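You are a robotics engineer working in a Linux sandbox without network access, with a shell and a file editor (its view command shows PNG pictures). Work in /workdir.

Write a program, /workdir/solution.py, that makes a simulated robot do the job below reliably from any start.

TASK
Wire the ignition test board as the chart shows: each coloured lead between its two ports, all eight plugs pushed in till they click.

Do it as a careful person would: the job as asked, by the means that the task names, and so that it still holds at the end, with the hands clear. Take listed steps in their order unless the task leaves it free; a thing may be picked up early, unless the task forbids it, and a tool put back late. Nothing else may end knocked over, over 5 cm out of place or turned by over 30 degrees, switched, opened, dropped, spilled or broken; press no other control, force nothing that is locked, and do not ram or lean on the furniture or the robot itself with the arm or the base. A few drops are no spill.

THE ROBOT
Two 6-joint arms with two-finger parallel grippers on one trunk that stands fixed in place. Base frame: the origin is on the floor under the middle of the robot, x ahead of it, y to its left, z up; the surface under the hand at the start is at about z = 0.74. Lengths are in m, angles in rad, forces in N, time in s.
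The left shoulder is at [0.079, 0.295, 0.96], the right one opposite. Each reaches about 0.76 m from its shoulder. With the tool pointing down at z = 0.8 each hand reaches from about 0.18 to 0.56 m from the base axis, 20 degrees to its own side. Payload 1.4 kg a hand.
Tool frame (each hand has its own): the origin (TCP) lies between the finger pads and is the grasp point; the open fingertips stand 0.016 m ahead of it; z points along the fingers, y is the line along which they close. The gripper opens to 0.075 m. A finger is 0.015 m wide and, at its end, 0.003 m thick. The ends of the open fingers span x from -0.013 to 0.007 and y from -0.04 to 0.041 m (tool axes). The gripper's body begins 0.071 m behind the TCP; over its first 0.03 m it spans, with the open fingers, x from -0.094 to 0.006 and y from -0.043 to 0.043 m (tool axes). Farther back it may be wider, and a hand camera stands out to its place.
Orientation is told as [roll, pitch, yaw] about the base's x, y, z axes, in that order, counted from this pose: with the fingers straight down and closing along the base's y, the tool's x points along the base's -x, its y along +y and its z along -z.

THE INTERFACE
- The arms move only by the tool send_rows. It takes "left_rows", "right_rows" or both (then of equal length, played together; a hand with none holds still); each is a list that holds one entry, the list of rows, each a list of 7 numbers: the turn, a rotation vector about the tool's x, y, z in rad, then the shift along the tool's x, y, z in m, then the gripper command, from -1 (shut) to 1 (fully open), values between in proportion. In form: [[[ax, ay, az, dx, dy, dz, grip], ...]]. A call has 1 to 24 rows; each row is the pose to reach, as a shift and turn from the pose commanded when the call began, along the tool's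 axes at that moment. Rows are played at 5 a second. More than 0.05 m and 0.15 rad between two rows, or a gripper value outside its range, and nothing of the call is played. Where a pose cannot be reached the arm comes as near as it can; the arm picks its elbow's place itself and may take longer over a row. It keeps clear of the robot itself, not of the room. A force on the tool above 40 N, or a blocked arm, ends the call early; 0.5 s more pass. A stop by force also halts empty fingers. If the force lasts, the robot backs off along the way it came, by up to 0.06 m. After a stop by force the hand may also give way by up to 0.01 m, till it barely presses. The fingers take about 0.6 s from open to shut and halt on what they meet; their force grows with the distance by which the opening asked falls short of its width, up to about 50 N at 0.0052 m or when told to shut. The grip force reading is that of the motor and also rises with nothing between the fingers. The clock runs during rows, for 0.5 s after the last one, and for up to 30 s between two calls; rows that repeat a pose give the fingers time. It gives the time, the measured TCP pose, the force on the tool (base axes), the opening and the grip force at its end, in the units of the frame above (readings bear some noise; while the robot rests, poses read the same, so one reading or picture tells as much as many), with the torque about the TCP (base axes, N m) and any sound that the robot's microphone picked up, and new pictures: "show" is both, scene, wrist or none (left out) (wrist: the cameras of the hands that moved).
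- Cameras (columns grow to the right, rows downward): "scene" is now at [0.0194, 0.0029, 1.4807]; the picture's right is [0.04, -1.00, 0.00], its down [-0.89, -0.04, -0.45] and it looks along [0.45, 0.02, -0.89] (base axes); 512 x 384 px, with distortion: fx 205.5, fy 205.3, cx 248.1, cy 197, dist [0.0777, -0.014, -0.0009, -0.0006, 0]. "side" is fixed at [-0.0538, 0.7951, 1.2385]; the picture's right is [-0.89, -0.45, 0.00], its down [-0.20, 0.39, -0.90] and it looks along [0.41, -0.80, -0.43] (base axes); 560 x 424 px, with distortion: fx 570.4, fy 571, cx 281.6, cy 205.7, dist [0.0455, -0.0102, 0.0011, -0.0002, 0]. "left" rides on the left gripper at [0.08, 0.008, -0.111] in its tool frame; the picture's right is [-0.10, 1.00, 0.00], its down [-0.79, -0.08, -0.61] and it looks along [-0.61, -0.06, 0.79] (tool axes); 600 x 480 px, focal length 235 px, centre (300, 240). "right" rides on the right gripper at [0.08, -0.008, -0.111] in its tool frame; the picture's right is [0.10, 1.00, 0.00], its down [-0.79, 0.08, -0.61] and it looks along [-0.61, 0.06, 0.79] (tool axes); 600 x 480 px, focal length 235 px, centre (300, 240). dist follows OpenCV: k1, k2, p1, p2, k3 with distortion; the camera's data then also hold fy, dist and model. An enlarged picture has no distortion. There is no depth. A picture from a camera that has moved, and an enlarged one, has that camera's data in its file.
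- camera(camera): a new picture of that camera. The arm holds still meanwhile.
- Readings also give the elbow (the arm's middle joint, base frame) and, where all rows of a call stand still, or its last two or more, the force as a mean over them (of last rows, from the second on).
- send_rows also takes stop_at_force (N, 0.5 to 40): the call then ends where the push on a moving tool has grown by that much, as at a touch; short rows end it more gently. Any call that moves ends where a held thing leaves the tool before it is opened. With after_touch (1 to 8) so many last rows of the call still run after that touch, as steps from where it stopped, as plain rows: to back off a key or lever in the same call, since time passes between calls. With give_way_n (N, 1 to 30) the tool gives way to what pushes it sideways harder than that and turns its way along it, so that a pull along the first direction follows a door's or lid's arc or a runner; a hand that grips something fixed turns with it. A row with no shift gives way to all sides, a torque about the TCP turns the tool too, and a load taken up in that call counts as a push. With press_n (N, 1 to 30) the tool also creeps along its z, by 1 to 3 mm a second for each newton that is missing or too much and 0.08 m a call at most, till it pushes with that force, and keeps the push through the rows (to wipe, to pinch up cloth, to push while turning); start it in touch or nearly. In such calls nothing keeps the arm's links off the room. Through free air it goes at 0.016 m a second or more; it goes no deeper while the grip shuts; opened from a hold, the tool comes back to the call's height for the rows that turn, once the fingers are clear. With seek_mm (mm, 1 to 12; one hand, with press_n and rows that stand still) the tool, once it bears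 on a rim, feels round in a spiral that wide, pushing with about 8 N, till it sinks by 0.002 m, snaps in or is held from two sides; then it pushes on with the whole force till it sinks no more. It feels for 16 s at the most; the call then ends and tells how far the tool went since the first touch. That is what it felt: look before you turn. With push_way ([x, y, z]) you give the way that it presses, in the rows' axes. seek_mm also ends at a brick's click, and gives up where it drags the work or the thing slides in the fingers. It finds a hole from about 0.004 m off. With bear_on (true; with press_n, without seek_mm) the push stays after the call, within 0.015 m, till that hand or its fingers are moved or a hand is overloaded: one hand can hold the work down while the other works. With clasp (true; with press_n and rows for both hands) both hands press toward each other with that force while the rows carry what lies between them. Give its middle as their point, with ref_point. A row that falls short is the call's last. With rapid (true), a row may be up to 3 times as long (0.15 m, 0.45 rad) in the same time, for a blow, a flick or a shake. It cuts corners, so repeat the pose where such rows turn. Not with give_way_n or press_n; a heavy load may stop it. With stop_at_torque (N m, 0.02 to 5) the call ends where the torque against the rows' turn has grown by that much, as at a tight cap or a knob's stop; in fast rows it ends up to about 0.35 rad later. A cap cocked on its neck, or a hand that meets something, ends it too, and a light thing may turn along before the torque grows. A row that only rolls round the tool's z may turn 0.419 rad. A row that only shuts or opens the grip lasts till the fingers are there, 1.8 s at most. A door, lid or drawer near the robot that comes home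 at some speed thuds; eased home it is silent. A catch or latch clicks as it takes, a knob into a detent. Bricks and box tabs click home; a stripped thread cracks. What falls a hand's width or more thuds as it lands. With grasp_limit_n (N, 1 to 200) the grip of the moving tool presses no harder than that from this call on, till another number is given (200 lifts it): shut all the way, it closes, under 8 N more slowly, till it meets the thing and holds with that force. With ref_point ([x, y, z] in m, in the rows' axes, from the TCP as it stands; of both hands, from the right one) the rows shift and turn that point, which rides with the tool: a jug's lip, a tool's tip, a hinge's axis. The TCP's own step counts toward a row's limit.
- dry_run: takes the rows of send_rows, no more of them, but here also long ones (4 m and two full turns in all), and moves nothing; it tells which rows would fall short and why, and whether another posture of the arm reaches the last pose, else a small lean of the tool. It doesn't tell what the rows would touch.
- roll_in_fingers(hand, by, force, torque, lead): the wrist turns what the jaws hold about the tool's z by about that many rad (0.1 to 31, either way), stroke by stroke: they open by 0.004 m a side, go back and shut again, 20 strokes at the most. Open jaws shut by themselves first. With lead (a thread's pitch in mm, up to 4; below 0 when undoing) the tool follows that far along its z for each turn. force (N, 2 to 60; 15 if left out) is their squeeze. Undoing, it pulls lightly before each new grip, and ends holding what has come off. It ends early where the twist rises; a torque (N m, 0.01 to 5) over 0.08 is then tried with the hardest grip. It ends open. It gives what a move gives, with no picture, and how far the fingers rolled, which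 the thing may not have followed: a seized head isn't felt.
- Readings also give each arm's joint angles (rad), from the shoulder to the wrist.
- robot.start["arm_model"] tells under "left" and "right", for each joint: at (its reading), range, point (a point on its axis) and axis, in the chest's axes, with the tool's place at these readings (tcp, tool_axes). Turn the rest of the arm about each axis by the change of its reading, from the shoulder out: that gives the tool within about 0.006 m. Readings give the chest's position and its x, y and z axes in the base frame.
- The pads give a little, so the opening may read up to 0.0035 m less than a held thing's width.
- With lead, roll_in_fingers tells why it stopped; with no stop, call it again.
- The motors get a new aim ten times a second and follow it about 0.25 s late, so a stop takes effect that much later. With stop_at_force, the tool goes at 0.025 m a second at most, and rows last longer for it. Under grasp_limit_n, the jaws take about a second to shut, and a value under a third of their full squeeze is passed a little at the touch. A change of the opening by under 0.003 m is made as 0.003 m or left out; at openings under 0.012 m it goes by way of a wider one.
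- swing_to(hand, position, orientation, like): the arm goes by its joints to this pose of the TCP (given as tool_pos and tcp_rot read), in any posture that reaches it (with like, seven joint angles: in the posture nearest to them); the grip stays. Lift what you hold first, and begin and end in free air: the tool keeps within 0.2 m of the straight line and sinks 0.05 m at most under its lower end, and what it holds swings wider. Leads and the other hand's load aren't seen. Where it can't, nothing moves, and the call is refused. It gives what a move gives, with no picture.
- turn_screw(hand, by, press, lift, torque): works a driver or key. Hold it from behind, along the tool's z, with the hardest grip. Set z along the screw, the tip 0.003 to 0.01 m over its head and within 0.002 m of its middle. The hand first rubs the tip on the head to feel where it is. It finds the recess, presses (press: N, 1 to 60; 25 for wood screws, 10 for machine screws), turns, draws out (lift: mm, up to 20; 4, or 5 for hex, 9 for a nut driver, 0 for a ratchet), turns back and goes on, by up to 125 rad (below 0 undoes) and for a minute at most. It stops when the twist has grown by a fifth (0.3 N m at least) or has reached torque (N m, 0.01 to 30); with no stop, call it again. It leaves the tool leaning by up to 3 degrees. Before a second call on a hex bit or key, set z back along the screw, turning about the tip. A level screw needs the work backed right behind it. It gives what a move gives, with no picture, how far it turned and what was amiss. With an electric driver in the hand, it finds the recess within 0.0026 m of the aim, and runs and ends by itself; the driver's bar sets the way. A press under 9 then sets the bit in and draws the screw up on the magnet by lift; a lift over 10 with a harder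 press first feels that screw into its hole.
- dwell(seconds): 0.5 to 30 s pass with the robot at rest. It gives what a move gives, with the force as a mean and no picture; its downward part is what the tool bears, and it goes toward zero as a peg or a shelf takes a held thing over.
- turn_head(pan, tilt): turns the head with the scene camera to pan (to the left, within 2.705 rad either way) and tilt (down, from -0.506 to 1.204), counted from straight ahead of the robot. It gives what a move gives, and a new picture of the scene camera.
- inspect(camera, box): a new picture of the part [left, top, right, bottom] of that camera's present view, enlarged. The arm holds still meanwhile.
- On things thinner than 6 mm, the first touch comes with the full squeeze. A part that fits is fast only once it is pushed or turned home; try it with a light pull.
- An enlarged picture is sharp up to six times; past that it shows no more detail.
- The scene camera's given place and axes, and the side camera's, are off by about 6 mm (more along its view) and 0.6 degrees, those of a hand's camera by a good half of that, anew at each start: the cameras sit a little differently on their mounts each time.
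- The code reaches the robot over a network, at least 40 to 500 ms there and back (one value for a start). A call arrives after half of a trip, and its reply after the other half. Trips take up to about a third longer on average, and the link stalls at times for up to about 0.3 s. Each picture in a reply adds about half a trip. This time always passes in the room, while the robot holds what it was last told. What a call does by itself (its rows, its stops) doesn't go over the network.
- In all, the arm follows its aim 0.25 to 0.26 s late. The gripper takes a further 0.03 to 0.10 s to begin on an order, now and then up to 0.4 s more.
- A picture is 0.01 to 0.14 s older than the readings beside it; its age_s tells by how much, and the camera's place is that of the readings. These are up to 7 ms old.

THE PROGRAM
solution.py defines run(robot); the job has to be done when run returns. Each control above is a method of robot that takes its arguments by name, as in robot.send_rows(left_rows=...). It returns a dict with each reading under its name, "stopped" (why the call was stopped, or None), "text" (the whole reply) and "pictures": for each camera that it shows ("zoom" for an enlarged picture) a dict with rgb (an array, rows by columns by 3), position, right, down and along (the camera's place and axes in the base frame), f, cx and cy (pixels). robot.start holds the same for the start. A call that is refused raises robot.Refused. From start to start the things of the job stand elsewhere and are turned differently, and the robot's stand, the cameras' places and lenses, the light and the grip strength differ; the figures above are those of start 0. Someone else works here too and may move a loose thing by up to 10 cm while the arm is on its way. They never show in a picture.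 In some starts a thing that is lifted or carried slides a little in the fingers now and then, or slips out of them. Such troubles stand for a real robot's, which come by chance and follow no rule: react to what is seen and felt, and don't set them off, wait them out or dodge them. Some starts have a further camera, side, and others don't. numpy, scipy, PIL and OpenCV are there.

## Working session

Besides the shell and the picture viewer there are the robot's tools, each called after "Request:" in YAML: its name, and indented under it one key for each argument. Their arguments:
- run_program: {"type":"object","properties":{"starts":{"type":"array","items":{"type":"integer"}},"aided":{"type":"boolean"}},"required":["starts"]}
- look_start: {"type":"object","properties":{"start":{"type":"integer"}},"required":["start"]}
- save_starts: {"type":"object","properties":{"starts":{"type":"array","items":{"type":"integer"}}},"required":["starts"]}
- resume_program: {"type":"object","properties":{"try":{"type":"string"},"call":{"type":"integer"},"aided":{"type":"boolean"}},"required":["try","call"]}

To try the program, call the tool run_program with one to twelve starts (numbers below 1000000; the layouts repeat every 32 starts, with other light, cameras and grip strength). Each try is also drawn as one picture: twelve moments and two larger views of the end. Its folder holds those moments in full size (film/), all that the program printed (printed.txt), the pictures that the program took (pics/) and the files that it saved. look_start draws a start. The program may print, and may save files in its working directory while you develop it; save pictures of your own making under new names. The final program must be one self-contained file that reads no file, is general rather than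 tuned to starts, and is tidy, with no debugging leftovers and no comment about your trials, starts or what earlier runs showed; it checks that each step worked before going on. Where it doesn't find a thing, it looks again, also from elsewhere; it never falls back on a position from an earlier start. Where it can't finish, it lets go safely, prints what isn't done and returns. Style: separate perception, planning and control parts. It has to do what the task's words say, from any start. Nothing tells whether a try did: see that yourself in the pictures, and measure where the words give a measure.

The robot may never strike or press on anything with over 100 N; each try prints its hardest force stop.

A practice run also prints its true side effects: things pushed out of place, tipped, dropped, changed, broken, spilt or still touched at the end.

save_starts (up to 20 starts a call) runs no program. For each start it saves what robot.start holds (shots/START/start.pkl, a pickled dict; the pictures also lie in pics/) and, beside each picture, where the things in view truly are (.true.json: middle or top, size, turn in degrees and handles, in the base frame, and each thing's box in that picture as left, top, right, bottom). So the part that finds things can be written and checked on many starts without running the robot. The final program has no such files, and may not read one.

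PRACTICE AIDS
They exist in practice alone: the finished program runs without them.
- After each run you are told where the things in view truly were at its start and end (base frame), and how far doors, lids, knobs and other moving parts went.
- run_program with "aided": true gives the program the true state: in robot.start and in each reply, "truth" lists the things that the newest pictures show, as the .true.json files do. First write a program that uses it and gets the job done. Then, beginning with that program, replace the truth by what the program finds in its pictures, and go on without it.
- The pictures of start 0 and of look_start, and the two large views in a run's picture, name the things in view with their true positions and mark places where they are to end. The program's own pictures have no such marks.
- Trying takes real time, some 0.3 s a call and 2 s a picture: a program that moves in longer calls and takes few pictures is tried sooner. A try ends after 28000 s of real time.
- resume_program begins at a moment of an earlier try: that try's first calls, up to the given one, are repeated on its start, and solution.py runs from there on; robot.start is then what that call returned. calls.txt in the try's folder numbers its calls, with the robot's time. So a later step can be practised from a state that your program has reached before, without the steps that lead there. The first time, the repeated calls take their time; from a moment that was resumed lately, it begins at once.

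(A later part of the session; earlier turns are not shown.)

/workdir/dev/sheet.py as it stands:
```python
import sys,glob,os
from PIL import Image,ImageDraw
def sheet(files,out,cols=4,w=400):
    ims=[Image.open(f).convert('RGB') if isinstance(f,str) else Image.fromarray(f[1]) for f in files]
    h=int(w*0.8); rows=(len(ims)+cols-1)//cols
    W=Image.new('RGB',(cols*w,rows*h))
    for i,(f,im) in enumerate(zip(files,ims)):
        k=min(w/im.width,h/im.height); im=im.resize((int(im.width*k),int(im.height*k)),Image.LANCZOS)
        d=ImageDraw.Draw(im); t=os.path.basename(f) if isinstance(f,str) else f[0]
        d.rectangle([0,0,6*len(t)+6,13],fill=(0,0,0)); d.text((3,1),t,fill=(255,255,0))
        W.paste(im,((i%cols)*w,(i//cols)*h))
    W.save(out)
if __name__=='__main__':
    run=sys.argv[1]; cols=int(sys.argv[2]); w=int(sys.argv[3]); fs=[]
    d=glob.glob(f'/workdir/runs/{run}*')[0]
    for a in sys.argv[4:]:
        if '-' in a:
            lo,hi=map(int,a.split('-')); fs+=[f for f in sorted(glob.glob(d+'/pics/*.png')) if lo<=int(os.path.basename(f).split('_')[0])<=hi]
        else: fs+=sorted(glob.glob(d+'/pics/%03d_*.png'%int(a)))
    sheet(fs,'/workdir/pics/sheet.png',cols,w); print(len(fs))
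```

```bash
cd /workdir; ls; ls dev runs; wc -l dev/*.py; head -c 3000 runs/012_start0/printed.txt
```

```text
dev
pics
runs
shots
solution.py
start0
dev:
base.py
cams005.pkl
e1.py
e2.py
e3.py
e4.py
e5.py
e6.py
e7.py
kin.py
lib0.py
lib1.py
model.py
plug0.py
reg0.py
sh2.py
sheet.py
t1.py
t2.py
t3.py
t4.py
t5.py
t6.py
t7.py
vis.py

runs:
003_start2
004_start0
005_start0
006_start0
007_start0
008_start0
009_start0
010_start0
011_start0
012_start0
   37 dev/base.py
   25 dev/e1.py
   29 dev/e2.py
   20 dev/e3.py
   12 dev/e4.py
   16 dev/e5.py
   15 dev/e6.py
   16 dev/e7.py
   38 dev/kin.py
  218 dev/lib0.py
  294 dev/lib1.py
    2 dev/model.py
   70 dev/plug0.py
   95 dev/reg0.py
   11 dev/sh2.py
   20 dev/sheet.py
   38 dev/t1.py
    6 dev/t2.py
   37 dev/t3.py
   18 dev/t4.py
   23 dev/t5.py
   12 dev/t6.py
   17 dev/t7.py
   26 dev/vis.py
 1095 total
0 tip [ 1.32  0.16 -4.95] tilt [ 2.46 -0.44] F [-5.6, 1.4, 8.0] e [ -5. -23.   3.   2.  -5.  -6.] []
1 tip [ 1.38  0.1  -7.87] tilt [ 2.43 -0.47] F [-4.3, 2.2, 6.3] e [ -5. -17.   4.  -2.  -3.  -6.] []
2 tip [ 1.56  0.01 -8.48] tilt [ 2.53 -0.48] F [-7.2, 2.8, 7.4] e [ -5. -24.   3.   4.  -3.  -6.] []
3 tip [ 2.4  -0.22 -8.97] tilt [ 2.57 -0.55] F [-7.9, 2.5, 10.6] e [ -5. -27.   3.   4.  -5.  -6.] []
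4 tip [ 2.82 -0.42 -9.03] tilt [ 3.06 -0.64] F [-9.2, 3.0, 11.8] e [ -7. -32.   7.  -3.  -5.  -6.] []
5 tip [ 3.27 -0.58 -9.11] tilt [ 3.13 -0.67] F [-8.9, 2.7, 11.8] e [ -5. -40.   7.   4.  -5.  -6.] []
6 tip [ 3.93 -0.75 -9.11] tilt [ 3.77 -0.81] F [-10.4, 3.2, 13.0] e [ -5. -42.  11.  -9.  -5.  -4.] []
7 tip [ 4.88 -1.09 -9.2 ] tilt [ 4.1 -0.9] F [-13.5, 4.1, 16.5] e [ -5. -48.  13.  -9.  -5.  -4.] []
8 tip [ 5.25 -1.18 -9.33] tilt [ 4.1  -0.93] F [-17.2, 5.5, 19.4] e [ -5. -54.  15. -10.  -6.  -4.] []
9 tip [ 5.87 -1.36 -9.33] tilt [ 4.91 -1.14] F [-18.1, 5.9, 20.5] e [ -5. -52.  24. -31.  -5.  -2.] []
10 tip [ 6.47 -1.54 -9.44] tilt [ 5.03 -1.2 ] F [-20.1, 6.9, 21.3] e [ -5. -58.  24. -29.  -6.  -2.] []
11 tip [ 6.77 -1.67 -9.35] tilt [ 5.67 -1.34] F [-18.4, 6.5, 21.6] e [ -5. -62.  31. -41.  -6.  -1.] []
12 tip [ 7.27 -1.92 -9.38] tilt [ 5.97 -1.65] F [-23.9, 7.0, 23.9] e [ -7. -67.  31. -42. -12.  -1.] []
13 tip [ 7.73 -1.99 -9.51] tilt [ 6.11 -1.7 ] F [-24.5, 7.6, 25.4] e [ -7. -73.  34. -45. -12.  -1.] []
inhand [  2.11 -28.44 146.21] [-0.1  -0.99 -0.12] 0.52
(array([0.43, 0.21, 0.79]), 7)
0 tip [ 1.2  -0.21 -9.19] tilt [ 0.71 -0.62] F [-20.3, 7.7, 20.0] e [ -7. -58.  34. -62. -12.  -1.] []
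-1 tip [ 1.32 -0.25 -9.31] tilt [ 0.46 -0.65] F [-15.9, 4.8, 12.7] e [ -9. -43.  34. -74. -13.  -1.] []
-2 tip [ 0.86 -0.16 -9.13] tilt [ 0.29 -0.59] F [-12.2, 4.5, 9.4] e [ -9. -32.  29. -72. -13.  -1.] []
-3 tip [ 0.5  -0.07 -9.11] tilt [-0.13 -0.52] F [-7.5, 2.4, 4.9] e [ -9. -25.  25. -68. -13.  -1.] []
-4 tip [-0.09  0.12 -9.1 ] tilt [-0.84 -0.39] F [-5.9, 3.0, 4.4] e [ -9. -17.  20. -64. -13.  -1.] []
-5 tip [-0.58  0.3  -9.01] tilt [-1.35 -0.06] F [-4.5, 2.5, 2.1] e [ -5. -11.  14. -53.  -6.   1.] []
-6 tip [-1.28  0.56 -8.86] tilt [-1.65  0.15] F [-0.8, 0.7, -1.2] e [ -3.  -4.  12. -49.  -3.  -1.] []
-7 tip [-1.86  0.69 -8.81] tilt [-2.59  0.31] F [-0.5, 1.2, -2.2] e [ -3.   2.   0. -30.  -3.  -1.] []
-8 tip [-2.51  0.93 -8.69] tilt [-2.97  0.63] F [3.9, -0.4, -6.3] e [  0.  10.  -2. -29.   4.  -1.] []
-9 tip [-3.11  1.14 -8.35] tilt [-3.7   0.76] F [4.7, -0.5, -5.8] e [  0.  17.  -9. -18.   4.  -1.] []
(array([0.43, 0.21, 0.79]), 4)
```

```bash
cd /workdir; cat dev/lib1.py
```

```text
import numpy as np
from scipy.spatial.transform import Rotation as Rot
R0=np.diag([-1.,1.,-1.])
def rpy2R(rpy): return Rot.from_euler('xyz',rpy).as_matrix()@R0
def R2rpy(R): return Rot.from_matrix(R@R0.T).as_euler('xyz')
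def rv(v): return Rot.from_rotvec(np.asarray(v,float)).as_matrix()
def unrv(R): return Rot.from_matrix(R).as_rotvec()
def unit(v): v=np.asarray(v,float); return v/np.linalg.norm(v)
J=[0,1,3,4,5,6]
def rodr(a,t):
    K=np.array([[0,-a[2],a[1]],[a[2],0,-a[0]],[-a[1],a[0],0]])
    return np.eye(3)+np.sin(t)*K+(1-np.cos(t))*K@K
class Kin:
    def __init__(s,m,chest):
        s.at=np.array(m['at'])[J]; s.rng=np.array(m['range'])[J]
        s.pt=np.array(m['point'])[J]+chest; s.ax=np.array([unit(m['axis'][j]) for j in J])
        s.tcp=np.array(m['tcp'])+chest; s.R=Rot.from_matrix(np.array(m['tool_axes']).T).as_matrix()
    def fk(s,q,full=False):
        R=np.eye(3);t=np.zeros(3);P=[];A=[]
        for i in range(6):
            P.append(R@s.pt[i]+t);A.append(R@s.ax[i])
            Ri=rodr(s.ax[i],q[i]-s.at[i]); t=R@(s.pt[i]-Ri@s.pt[i])+t; R=R@Ri
        p=R@s.tcp+t
        if full: return p,R@s.R,np.array(P),np.array(A)
        return p,R@s.R
    def ik(s,p,R,q0,lim=True):
        q=np.array(q0,float)
        for it in range(60):
            pp,RR,P,A=s.fk(q,True)
            e=np.r_[p-pp,0.2*unrv(R@RR.T)]
            if np.linalg.norm(e)<1e-5: break
            Jm=np.vstack([np.cross(A,pp-P).T,0.2*A.T])
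            dq=np.linalg.solve(Jm.T@Jm+1e-4*np.eye(6),Jm.T@e)
            dq*=min(1,0.4/np.abs(dq).max())
            q=q+dq
            if lim: q=np.clip(q,s.rng[:,0],s.rng[:,1])
        return q,np.linalg.norm(e)
    def margin(s,q): return np.minimum(q-s.rng[:,0],s.rng[:,1]-q)

MODEL={'left': {'at': [0.26861, 0.21782, 0.0, 1.67499, 1.24704, 1.56626, 0.26861], 'range': [[-2.58309, 3.01942], [-1.53589, 2.05949], [0.0, 0.0], [0.03491, 3.05433], [-1.53589, 1.53589], [0.03491, 3.10669], [-2.05949, 2.05949]], 'point': [[0.06, 0.3, -0.0409], [0.0793, 0.2947, 0.0], [0.0793, 0.2947, 0.0], [0.1343, 0.2795, 0.2578], [0.3767, 0.2128, 0.2371], [0.4149, 0.2023, 0.1632], [0.3768, 0.2126, 0.1278]], 'axis': [[0.0, 0.0, -1.0], [0.2653, 0.9642, 0.0], [0.0, 0.0, 0.0], [0.2653, 0.9642, 0.0], [0.2653, 0.9642, 0.0], [0.9642, -0.2653, 0.0018], [-0.0005, 0.0048, 1.0]], 'slides': [False, False, False, False, False, False, False], 'tcp': [0.3329, 0.212, -0.0032], 'tool_axes': [[-1.0, -0.0001, -0.0005], [-0.0001, 1.0, -0.0048], [0.0005, -0.0048, -1.0]]}, 'right': {'at': [0.79692, 0.3557, 0.0, 1.36607, 1.41599, 1.57673, 0.79412], 'range': [[-2.58309, 3.01942], [-1.53589, 2.05949], [0.0, 0.0], [0.03491, 3.05433], [-1.53589, 1.53589], [0.03491, 3.10669], [-2.05949, 2.05949]], 'point': [[0.06, -0.3, -0.0409], [0.074, -0.2857, 0.0], [0.074, -0.2857, 0.0], [0.1382, -0.2199, 0.2475], [0.3138, -0.0402, 0.27], [0.3416, -0.0118, 0.1961], [0.3143, -0.0401, 0.1607]], 'axis': [[0.0, 0.0, 1.0], [-0.7152, 0.6989, 0.0], [0.0, 0.0, 0.0], [-0.7152, 0.6989, 0.0], [-0.7152, 0.6989, 0.0], [-0.6989, -0.7152, -0.004], [0.007, -0.0012, -1.0]], 'slides': [False, False, False, False, False, False, False], 'tcp': [0.2712, -0.0404, 0.0294], 'tool_axes': [[-1.0, -0.0027, -0.007], [-0.0027, 1.0, -0.0012], [0.007, -0.0012, -1.0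]]}}

def frame(pin,up,a):
    e1=unit(pin); e2=np.asarray(up,float); e2=unit(e2-e1*(e1@e2)); y=np.cross(e1,e2)
    T=np.array([[np.cos(a),0,np.sin(a)],[np.sin(a),0,-np.cos(a)]]); ty=np.cross(T[0],T[1])
    return np.c_[e1,e2,y]@np.vstack([T,ty])
LOG=[]
class Arm:
    def __init__(s,robot,h):
        s.robot=robot; s.h=h; st=robot.start
        s.K=Kin(MODEL[h],np.array([0,0,0.96])); s.r=st; s.grip=1.0
        if h+'_tool_pos' in st: s.p,s.R=s.pose()
    def pose(s): return np.array(s.r[s.h+'_tool_pos']),rpy2R(s.r[s.h+'_tcp_rot'])
    def q(s): return np.array(s.r[s.h+'_joint angles'])[J]
    def note(s,tag,r):
        if s.h+'_tool_pos' in r: s.r=r
        LOG.append(dict(tag=tag,h=s.h,p=s.p.copy(),R=s.R.copy(),grip=s.grip,r=r,read={k:v for k,v in s.r.items() if k not in('pictures','text','arm_model')}))
        return r
    def swing(s,p,R,tag='swing'):
        r=s.robot.swing_to(hand=s.h,position=[float(v) for v in p],orientation=[float(v) for v in R2rpy(R)])
        s.p=np.array(p,float); s.R=R; return s.note(tag,r)
    def path(s,poses,tag='path',**kw):
        rows=[[*map(float,unrv(s.R.T@R)),*map(float,s.R.T@(np.array(p)-s.p)),float(s.grip)] for p,R in poses]
        r=s.robot.send_rows(**{s.h+'_rows':[rows]},**kw)
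        s.p=np.array(poses[-1][0],float); s.R=poses[-1][1]
        return s.note(tag,r)
    def move(s,p,R=None,step=0.03,astep=0.12,tag='move',hold=0,**kw):
        R=s.R if R is None else R; p=np.array(p,float); w=unrv(s.R.T@R)
        n=max(1,int(np.ceil(max(np.linalg.norm(p-s.p)/step,np.linalg.norm(w)/astep))))
        poses=[(s.p+(p-s.p)*i/n,s.R@rv(w*i/n)) for i in range(1,n+1)]+[(p,R)]*hold
        for i in range(0,len(poses),24): r=s.path(poses[i:i+24],tag,**kw)
        return r
    def cam(s,tag='cam'): return s.note(tag,s.robot.camera(camera=s.h))
    def zoom(s,box,tag='zoom',camera=None): return s.note(tag,s.robot.inspect(camera=camera or s.h,box=box))
    def setgrip(s,w,**kw):
        s.grip=float(np.clip(w/0.075*2-1,-1,1)); return s.path([(s.p,s.R)],'grip',**kw)
def dump():
    import pickle; pickle.dump(LOG,open('log.pkl','wb'))
import numpy as np, cv2

class Cam:
    def __init__(s,pic=None):
        if pic is None: return
        s.rgb=pic['rgb']; s.t=np.array(pic['position'],float)
        s.R=Rot.from_matrix(np.c_[pic['right'],pic['down'],pic['along']]).as_matrix()
        s.f=np.array([pic['f'],pic.get('fy',pic['f'])]); s.c=np.array([pic['cx'],pic['cy']]); s.dist=pic.get('dist')
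    def moved(s,w,d):
        c=Cam(); c.__dict__.update(s.__dict__); c.R=rv(w)@s.R; c.t=s.t+d; return c
    def proj(s,X):
        Y=(np.asarray(X,float)-s.t)@s.R; u=Y[...,:2]/np.maximum(Y[...,2:],1e-3)
        if s.dist is not None:
            k1,k2,p1,p2,k3=s.dist; r2=(u**2).sum(-1,keepdims=True); x,y=u[...,:1],u[...,1:]
            u=u*(1+k1*r2+k2*r2**2+k3*r2**3)+np.concatenate([2*p1*x*y+p2*(r2+2*x*x),p1*(r2+2*y*y)+2*p2*x*y],-1)
        return u*s.f+s.c
    def ray(s,uv):
        u=(np.asarray(uv,float)-s.c)/s.f; return np.concatenate([u,np.ones_like(u[...,:1])],-1)@s.R.T
    def onz(s,uv,z):
        r=s.ray(uv); return s.t+r*((z-s.t[2])/r[...,2:])
    def ortho(s,x0,x1,y0,y1,z,res,off=0.0):
        xs=np.arange(x1,x0,-res); ys=np.arange(y1,y0,-res)
        X=np.stack([*np.meshgrid(xs,ys,indexing='ij'),np.full((len(xs),len(ys)),z)],-1)
        uv=(s.proj(X)-off).astype(np.float32); return cv2.remap(s.rgb,uv[...,0],uv[...,1],cv2.INTER_LINEAR)

from scipy.optimize import least_squares
PORT=dict(A=.2235,B=.1853,C=.147,**{'1':.076,'2':.038,'3':0.,'4':-.038,'5':-.076},D=-.145,E=-.222)
RES=0.0003
def grey(rgb): return rgb.astype(np.float32).mean(-1)
def make_patches(cs,O,zp):
    spec=[]
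    for n,y in PORT.items():
        spec.append(('h'+n,0,y,0,.008,.010)); spec.append(('l'+n,.021,y,0,.0115,.014))
    for n,ys in dict(S=[.205,.185,.160],I=[.062,.035,.005,-.03,-.06],K=[-.147],C=[-.208,-.234]).items():
        for k,y in enumerate(ys): spec.append((n+str(k),-.0275,y,zp,.0095,.02 if n=='K' else .016))
    out=[]
    for n,x,y,z,hx,hy in spec:
        X=O+np.array([x,y,z]); best=None
        for c in cs:
            uv=c.proj(X); m=min(uv[0],uv[1],512-uv[0],384-uv[1])
            if best is None or m>best[0]: best=(m,c)
        c=best[1]; nx,ny=int(hx/RES),int(hy/RES)
        G=X+np.stack([*np.meshgrid(np.arange(-nx,nx+1)*RES,np.arange(-ny,ny+1)*RES,indexing='ij'),np.zeros((2*nx+1,2*ny+1))],-1)
        uv=(c.proj(G)-0.5).astype(np.float32)
        out.append(dict(n=n,X=X,h=(nx*RES,ny*RES),T=cv2.remap(grey(c.rgb),uv[...,0],uv[...,1],cv2.INTER_CUBIC)))
    return out
def match(c,g,p,rad):
    X=p['X'];hx,hy=p['h']
    cor=X+np.array([[-hx,-hy,0],[-hx,hy,0],[hx,hy,0],[hx,-hy,0]])
    if ((cor-c.t)@c.R[:,2]).min()<0.03: return None
    uv=c.proj(cor)-0.5; lo=np.floor(uv.min(0)).astype(int); hi=np.ceil(uv.max(0)).astype(int)+1
    H,W=g.shape
    if cv2.contourArea(uv.astype(np.float32))<50: return None
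    a=np.maximum(lo-rad,0); b=np.minimum(hi+rad,[W,H])
    if (b-a<hi-lo+2).any(): return None
    ss=3 if (hi-lo).max()<120 else 1
    th,tw=p['T'].shape
    M=cv2.getPerspectiveTransform(np.float32([[0,0],[tw-1,0],[tw-1,th-1],[0,th-1]]),np.float32((uv-lo+0.5)*ss-0.5))
    sz=tuple((hi-lo)*ss)
    T=cv2.warpPerspective(p['T'],M,sz,borderMode=cv2.BORDER_REPLICATE); m=cv2.warpPerspective(np.ones_like(p['T']),M,sz)
    T=cv2.resize(T,tuple(hi-lo),interpolation=cv2.INTER_AREA); m=(cv2.resize(m,tuple(hi-lo),interpolation=cv2.INTER_AREA)>0.9).astype(np.float32)
    n=m.sum()
    if n<30: return None
    T=(T-(T*m).sum()/n)*m; T/=np.sqrt((T*T).sum())
    I=g[a[1]:b[1],a[0]:b[0]]; I=I-I.mean()
    s1=cv2.matchTemplate(I,m,cv2.TM_CCORR); s2=cv2.matchTemplate(I*I,m,cv2.TM_CCORR)
    S=cv2.matchTemplate(I,T,cv2.TM_CCORR)/np.sqrt(np.maximum(s2-s1*s1/n,0)+n*9)
    return S,a-lo
def peak(S,off):
    j,i=np.unravel_index(S.argmax(),S.shape)
    if not(0<j<S.shape[0]-1 and 0<i<S.shape[1]-1): return None
    w=S[j-1:j+2,i-1:i+2]; gr=np.array([w[1,2]-w[1,0],w[2,1]-w[0,1]])/2
    Hs=np.array([[w[1,2]+w[1,0]-2*w[1,1],(w[2,2]+w[0,0]-w[0,2]-w[2,0])/4],[0,w[2,1]+w[0,1]-2*w[1,1]]]);Hs[1,0]=Hs[0,1]
    if np.linalg.det(Hs)<=0: return None
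    d=np.clip(-np.linalg.solve(Hs,gr),-1,1)
    return off+np.array([i,j])+d,S[j,i]
def register(c,patches,rads=(36,12,5,3),sr=0.06,st=0.012):
    g=grey(c.rgb); x=np.zeros(6); k=c.f[0]/235
    for it,rad in enumerate(rads):
        cc=c.moved(x[:3],x[3:]); rad=int(rad*k); obs=[]
        for p in patches:
            m=match(cc,g,p,rad)
            if m is None: continue
            r=peak(*m)
            if r is not None and r[1]>0.65: obs.append((p,cc.proj(p['X'])+r[0],r[1]))
        if len(obs)<3: return None,obs,0
        Xs=np.array([o[0]['X'] for o in obs]); U=np.array([o[1] for o in obs])
        def res(x,w): return np.r_[((c.moved(x[:3],x[3:]).proj(Xs)-U)*w[:,None]).ravel(),x[:3]/sr,x[3:]/st]
        if it==0:
            D=U-cc.proj(Xs); sc=(np.linalg.norm(D[:,None]-D[None],axis=-1)<8*k)@np.array([o[2] for o in obs])
            w=(np.linalg.norm(D-D[sc.argmax()],axis=-1)<8*k)/2.
            x=least_squares(res,x,args=(w,)).x
        for s in ([3,1.5,0.7] if it<2 else [1,.5,.4]):
            e=np.linalg.norm(c.moved(x[:3],x[3:]).proj(Xs)-U,axis=1); w=1/(s*np.sqrt(k))/(1+(e/(2*s*k))**2)
            x=least_squares(res,x,args=(w,)).x
    e=np.linalg.norm(c.moved(x[:3],x[3:]).proj(Xs)-U,axis=1)
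    return x,[o for o,ee in zip(obs,e) if ee<1.5*k],np.median(e)

SC=np.array([ 0.0051,0.0003,-0.0051,-0.006,-0.0057,-0.0012]); O=np.array([0.4335,0.065,0.782])
def setup(robot):
    L=Arm(robot,'left'); Rr=Arm(robot,'right')
    L.swing([0.30,0.45,1.0],R0); Rr.swing([0.30,-0.42,1.0],R0)
    L.note('head',robot.turn_head(pan=0.08,tilt=1.1))
    cs=[Cam(L.zoom(b,'scene','scene')['pictures']['zoom']).moved(SC[:3],SC[3:]) for b in [[170,150,255,214],[230,150,315,214]]]
    return L,Rr,make_patches(cs,O,-0.026)
def locate(A,pat):
    c=Cam(A.cam()['pictures'][A.h]); x,obs,med=register(c,pat)
    p,R=A.pose()
    if x is None: print('no reg'); return None
    pt=rv(x[:3])@(p-c.t)+c.t+x[3:]; A.true=(pt,rv(x[:3])@R); A.c=c.moved(x[:3],x[3:]); LOG[-1]['x']=x
    return A.true
def servo(A,pat,p,R,n=3,tol=0.0007):
    for i in range(n+1):
        t=locate(A,pat)
        if t is None: return
        e=np.array(p)-t[0]; w=unrv(R@t[1].T)
        print('  servo',np.round(e*1e3,1),np.round(np.degrees(w),1))
        if i==n or (np.linalg.norm(e)<tol and np.linalg.norm(w)<0.015): break
        A.move(A.p+e,rv(w)@A.R)
def plugs(r): return [t for t in r['truth'] if 'plug' in t['name']]
def show(A,tag):
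    r=A.r;h=A.h
    print(tag,r['stopped'],'pos',r[h+'_tool_pos'],'cmd',np.round(A.p,4),'F',r[h+'_ft_force'],'w',r[h+'_grip_width'],r[h+'_grip_force'],[l for l in r['text'].split('\n') if not l.startswith(('left','right','chest','head','t:'))])
def sidez(A,X,s=0.07):
    side=Cam(A.robot.start['pictures']['side'])
    uv=side.proj(X); k=s*570/np.linalg.norm(X-side.t); k=max(k,47)
    return A.zoom([float(uv[0]-k),float(uv[1]-k*.757),float(uv[0]+k),float(uv[1]+k*.757)],'side','side')
def near(r,X,col=''):
    t=min([t for t in plugs(r) if t['name'].startswith(col)],key=lambda t:np.linalg.norm(np.array(t['centre'])-X)); return np.array(t['centre']),t['tilt']
def pick(A,pat,c,d,a,back=0.008,lift=0.04):
    g=np.array(c)-back*d; R=frame(d,[0,0,1],a); A.setgrip(0.026); off=R@np.array([0.001,0,0.015])
    A.move(g-off+[0,0,0.06],R); A.move(g-off+[0,0,0.025],R); servo(A,pat,g-off+[0,0,0.02],R,2)
    A.move(A.p-[0,0,0.026],step=0.008); show(A,'down'); A.setgrip(0); show(A,'shut'); A.move(A.p+[0,0,lift])
def insR(yaw,a):
    an=np.radians(180+yaw); return frame([0,0,-1],[np.cos(an),np.sin(an),0],a)
def align(A,pat,port,col,R,h=0.005):
    X=O+[0,PORT[port],0]; tip=R@np.array([0.001,0,0.015])+[0,0,-0.028]
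    A.move(X-tip+[0,0,0.025],R); t=locate(A,pat); c,tilt=near(A.cam(),X,col); print('plug',c,tilt)
    off=t[1].T@(c-[0,0,0.02]-t[0]); print('tip in tool',off)
    A.move(A.p+X+[0,0,h+0.004]-(t[0]+t[1]@off)); servo(A,pat,X+[0,0,h]-R@off,R,4,0.0005)
    return X

PARTS=[np.array(p)*1e-3 for p in ([(0,1.75),(12,1.75),(13.4,1.15),(14,.4)],[(-26.8,3.7),(-25.8,5.1),(-23.7,6),(-.8,6),(0,5.3)],[(-34,2.9),(-26.8,3.7)])]
def basis(d):
    u=unit(np.cross(d,[0.3,0.5,0.8] if abs(d@unit([0.3,0.5,0.8]))<0.9 else [1,0,0])); return u,np.cross(d,u)
def outline(c,f,d,step=0.0007):
    u,v=basis(d); an=np.linspace(0,2*np.pi,72,endpoint=False); ring=np.cos(an)[:,None]*u+np.sin(an)[:,None]*v
    hulls=[];out=[]
    for part in PARTS:
        X=(f+part[:,0,None,None]*d+part[:,1,None,None]*ring).reshape(-1,3); uv=c.proj(X).astype(np.float32)
        idx=cv2.convexHull(uv,clockwise=False,returnPoints=False)[:,0]; hulls.append((X[idx],uv[idx]))
    px=step*c.f[0]/((f-c.t)@c.R[:,2])
    for k,(X,uv) in enumerate(hulls):
        X=np.vstack([X,X[:1]]); uv=np.vstack([uv,uv[:1]]); L=np.r_[0,np.cumsum(np.linalg.norm(np.diff(uv,axis=0),axis=1))]
        t=np.arange(0,L[-1],max(px,1.0)); at=lambda A,t: np.stack([np.interp(t%L[-1],L,a) for a in A.T],-1)
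        P=at(X,t); q=at(uv,t); T=at(uv,t+0.3*px)-at(uv,t-0.3*px); N=np.c_[T[:,1],-T[:,0]]; N/=np.linalg.norm(N,axis=1,keepdims=True)+1e-9
        ok=np.ones(len(t),bool)
        for j,(_,h) in enumerate(hulls):
            if j!=k and not(k==1 and j==0 and (f-c.t)@d>0): ok&=np.array([cv2.pointPolygonTest(h,(float(a),float(b)),True)<-0.5*px for a,b in q])
        out.append((P[ok],N[ok],np.full(ok.sum(),k)))
    return [np.concatenate(a) for a in zip(*out)]
def fit_plug(views,f,d,prior,rads=(2.0,1.2,0.7,0.4,0.3),smin=-1):
    """views: cameras; prior: (f0,d0,Wf(3x3),Wd(3x3)) sqrt information"""
    f0,d0,Wf,Wd=prior; ims=[cv2.GaussianBlur(c.rgb.astype(np.float32),(0,0),0.8) for c in views]
    for rad in rads:
        data=[]
        for c,im in zip(views,ims):
            P,N,k=outline(c,f,d); keep=(P-f)@d>smin; P,N,k=P[keep],N[keep],k[keep]
            mm=1e-3*c.f[0]/((f-c.t)@c.R[:,2]); r=max(rad*mm,2.); t=np.arange(-r-1,r+1.01,0.5)
            q=c.proj(P); S=(q[:,None]+t[None,:,None]*N[:,None]-0.5).astype(np.float32)
            I=cv2.remap(im,S[...,0],S[...,1],cv2.INTER_LINEAR,borderMode=cv2.BORDER_REPLICATE)
            G=np.linalg.norm(I[:,2:]-I[:,:-2],axis=-1); t=t[1:-1]
            W=G*np.exp(-0.5*(t/r)**2); W[:,1:-1]*=(G[:,1:-1]>=G[:,2:])&(G[:,1:-1]>=G[:,:-2]); W[:,[0,-1]]=0
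            j=np.clip(W.argmax(1),1,len(t)-2); i=np.arange(len(j)); a,b,e=G[i,j-1],G[i,j],G[i,j+1]
            off=t[j]+0.5*np.clip(0.5*(a-e)/np.minimum(a-2*b+e,-1e-6),-1,1)
            w=np.clip((b-3)/12,0,1)*(W[i,j]>0)*np.where(k==0,0.5,1)*((q>3)&(q<np.array(im.shape[1::-1])-3)).all(1)
            data.append((c,P-f,N,q+off[:,None]*N,w,mm))
        u,v=basis(d); x=np.zeros(5)
        def pose(x):
            R=rv(x[3]*u+x[4]*v); return f+x[:3],R
        def errs(x):
            ff,R=pose(x); return np.concatenate([((c.proj(ff+P@R.T)-E)*N).sum(1)/mm for c,P,N,E,w,mm in data])
        w0=np.concatenate([a[4] for a in data]); fl=np.concatenate([np.full(len(a[4]),0.08+0.3/a[5]) for a in data])
        def pri(x):
            ff,R=pose(x); return np.r_[Wf@(ff-f0),Wd@(R@d-d0)]
        for it in range(6):
            e=errs(x); sg=np.maximum(rad/2/1.5**it,fl); w=w0/(1+(e/sg)**2)/(2*sg)
            r0=np.r_[e*w,pri(x)]; Jm=np.stack([(np.r_[errs(x+h)*w,pri(x+h)]-r0)/1e-6 for h in np.eye(5)*1e-6],1)
            x=x-np.linalg.solve(Jm.T@Jm,Jm.T@r0)
        e=errs(x); f,R=pose(x); d=unit(R@d)
    good=(np.abs(e)<2*fl)&(w0>0.2)
    return f,d,good.mean(),np.linalg.inv(Jm.T@Jm)
def draw(c,f,d,im=None):
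    im=c.rgb.copy() if im is None else im; P,N,k=outline(c,f,d)
    for q in c.proj(P): cv2.circle(im,tuple(np.round((q-0.5)*16).astype(int)),12,(255,0,255),-1,cv2.LINE_AA,4)
    return im
def in_tool(c,p,R):
    t=Cam(); t.__dict__.update(c.__dict__); t.t=R.T@(c.t-p); t.R=R.T@c.R; return t

SIDE={'position':[-0.0538, 0.7951, 1.2385], "right": [-0.8909, -0.4542, 0.0], "down": [-0.197, 0.3864, -0.901], "along": [0.4093, -0.8027, -0.4338], "f": 570.4, "cx": 281.6, "cy": 205.7,'rgb':None}
def resume(robot,run,call):
    import pickle,glob
    log=pickle.load(open(glob.glob(f'/workdir/runs/{run}*/log.pkl')[0],'rb'))[:call]
    LOG.extend(log); robot.start['pictures']={'side':SIDE}; arms={}
    for h in ['left','right']:
        e=[e for e in log if e['h']==h][-1]; A=Arm(robot,h); A.p,A.R,A.grip,A.r=e['p'],e['R'],e['grip'],e['read']; arms[h]=A
    cs=[Cam(log[i]['r']['pictures']['zoom']).moved(SC[:3],SC[3:]) for i in (3,4)]
    return arms['left'],arms['right'],make_patches(cs,O,-0.026)
def inhand(A,f0=None,d0=None):
    c=Cam(A.zoom([250,140,350,220])['pictures']['zoom']); R=c.R.copy(); t=c.t.copy()
    c.R=np.eye(3); c.t=np.zeros(3)
    if f0 is None:
        p,Rt=A.pose(); a=np.radians(35); f0=R.T@(p+Rt@np.array([10.1,3.5,27.3])*1e-3-t) if False else R.T@(p+Rt@np.array([.0101,.0035,.0273])-t); d0=R.T@Rt@np.array([np.cos(a),0,np.sin(a)])
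    f,d,g,cov=fit_plug([c],f0,d0,(f0,d0,np.eye(3)/0.01,np.eye(3)/0.3),smin=-0.004)
    A.f,A.d=f,d; print('inhand',np.round(f*1e3,2),np.round(d,3),round(g,2))
def tipW(A,pat):
    locate(A,pat); return A.c.t+A.c.R@(A.f+0.014*A.d),A.c.R@A.d
```

```bash
cd /workdir; cat dev/e6.py; echo ----; cat dev/e7.py; echo ----; cat runs/012_start0/calls.txt | tail -70; cat runs/011_start0/printed.txt | tail -30; cat dev/sh2.py
```

```text
def run(robot):
  try:
    np.set_printoptions(precision=2,suppress=True,linewidth=200)
    L,Rr,pat=resume(robot,'007',32); X=O+[0,PORT['C'],0]
    inhand(L)
    def rep(tag):
        t,d=tipW(L,pat); print(tag,'tip',(t-X)*1e3,'tilt',np.degrees(d[:2]),'F',L.r['left_ft_force'],[l for l in L.r.get('text','').split('\n') if not l.startswith(('left_','right_','chest','head','t:','left joints'))]); return t
    t=rep('start')
    for h in [4,3,2,1,1,0,-1,-2,-3,-4,-5,-6]:
        e=X+[-0.0003,0,h*1e-3]-t
        e[2]=max(e[2],-0.002)
        if h<0: e[:2]*=0.5
        L.move(L.p+e); t=rep(h)
    inhand(L,L.f,L.d); print(near(sidez(L,X),X,'white'))
  finally: dump()
----
def run(robot):
  try:
    np.set_printoptions(precision=2,suppress=True,linewidth=200)
    L,Rr,pat=resume(robot,'011',60); X=O+[0,PORT['C'],0]
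    L.f=np.array([2.63,-29.61,151.5])*1e-3; L.d=unit([-0.075,-1,-0.03])
    def rep(tag):
        t,d=tipW(L,pat); q=L.q(); qc,_=L.K.ik(L.p,L.R,q)
        print(tag,'tip',(t-X)*1e3,'tilt',np.degrees(d[:2]),'F',L.r['left_ft_force'],'e',np.round((q-qc)*1e3),[l for l in L.r.get('text','').split('\n') if not l.startswith(('left_','right_','chest','head','t:','left joints'))]); return t
    for i in range(14):
        L.move(L.p-[0,0,0.002]); t=rep(i)
        if 'click' in L.r['text']: break
    inhand(L,L.f,L.d); print(near(sidez(L,X),X,'white'))
    for i in range(10):
        L.move(L.p+[0,0,0.003]); t=rep(-i)
    print(near(sidez(L,X),X,'white'))
  finally: dump()
----
42 47.3 s camera
43 48.8 s send_rows
44 49.2 s camera
45 50.6 s send_rows
46 51.0 s camera
47 52.5 s send_rows
48 52.9 s camera
49 54.4 s send_rows
50 54.8 s camera
51 56.2 s send_rows
52 56.6 s camera
53 58.1 s send_rows
54 58.5 s camera
55 59.9 s send_rows
56 60.3 s camera
57 61.7 s send_rows
58 62.1 s camera
59 62.9 s inspect
60 63.5 s inspect
61 64.9 s send_rows
62 65.3 s camera
63 66.7 s send_rows
64 67.1 s camera
65 68.5 s send_rows
66 69.0 s camera
67 70.4 s send_rows
68 70.8 s camera
69 72.2 s send_rows
70 72.6 s camera
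71 74.0 s send_rows
72 74.4 s camera
73 75.8 s send_rows
74 76.2 s camera
75 77.6 s send_rows
76 78.0 s camera
77 79.4 s send_rows
78 79.8 s camera
79 81.2 s send_rows
80 81.6 s camera
81 83.0 s send_rows
82 83.5 s camera
83 84.8 s send_rows
84 85.2 s camera
85 86.6 s send_rows
86 87.0 s camera
87 88.3 s send_rows
88 88.7 s camera
89 89.4 s inspect
90 90.0 s inspect
91 91.3 s send_rows
92 91.8 s camera
93 93.2 s send_rows
94 93.5 s camera
95 94.9 s send_rows
96 95.3 s camera
97 96.7 s send_rows
98 97.0 s camera
99 98.4 s send_rows
100 98.9 s camera
101 100.2 s send_rows
102 100.6 s camera
103 102.0 s send_rows
104 102.4 s camera
105 103.8 s send_rows
106 104.2 s camera
107 105.5 s send_rows
108 105.9 s camera
109 107.3 s send_rows
110 107.8 s camera
111 108.4 s inspect
inhand [  2.63 -29.61 151.5 ] [-0.07 -1.   -0.03] 0.94
start tip [-1.35  2.04  5.89] tilt [ 0.86 -0.18] F [0.6, 1.2, -0.6] ['']
4 tip [ 1.51 -0.22  7.83] tilt [ 1.46 -0.32] F [0.8, -0.3, 1.3] []
3 tip [ 1.11 -0.17  6.85] tilt [ 1.73 -0.38] F [-0.1, 0.2, 0.3] []
2 tip [ 0.66 -0.13  4.52] tilt [ 1.61 -0.38] F [0.4, 0.5, -0.1] []
1 tip [-0.19 -0.02  3.1 ] tilt [ 1.71 -0.4 ] F [-0.4, 0.1, 0.9] []
1 tip [ 0.08 -0.07  1.34] tilt [ 1.77 -0.41] F [0.6, -0.3, 1.3] []
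0 tip [-0.03 -0.1   0.38] tilt [ 1.81 -0.45] F [0.0, 1.1, 0.4] []
-1 tip [-0.49  0.09 -1.7 ] tilt [ 1.68 -0.44] F [-0.5, 0.2, 0.7] []
-2 tip [-0.57  0.09 -1.71] tilt [ 1.73 -0.45] F [-0.4, 0.0, -0.2] []
-3 tip [-0.49  0.12 -1.73] tilt [ 1.77 -0.44] F [-4.0, 2.0, 5.0] []
-4 tip [-0.4   0.17 -1.78] tilt [ 1.99 -0.47] F [-5.1, 2.5, 8.9] []
-5 tip [-0.19  0.48 -2.22] tilt [ 2.3 -0.5] F [-1.6, 1.2, 4.2] []
-6 tip [ 0.35  0.37 -3.95] tilt [ 2.54 -0.54] F [-4.9, 2.3, 6.9] []
inhand [  2.46 -29.51 150.52] [-0.08 -0.99 -0.06] 0.79
(array([0.43, 0.21, 0.8 ]), 1)
import sys
from vis import *
from sheet import sheet
run=sys.argv[1]; cols=int(sys.argv[2]); w=int(sys.argv[3]); P=pics(load(run))
if len(sys.argv)==4: print([(i,e['tag']) for i,e,c in P]); sys.exit()
sel=[]
for a in sys.argv[4:]:
    if a[0].isdigit():
        lo,hi=(map(int,a.split('-')) if '-' in a else (int(a),int(a))); sel+=[p for p in P if lo<=p[0]<=hi]
    else: sel+=[p for p in P if p[1]['tag'] in a.split(',')]
sheet([(f"{i} {e['tag']}",c.rgb) for i,e,c in sel],'../pics/sheet.png',cols,w)
```

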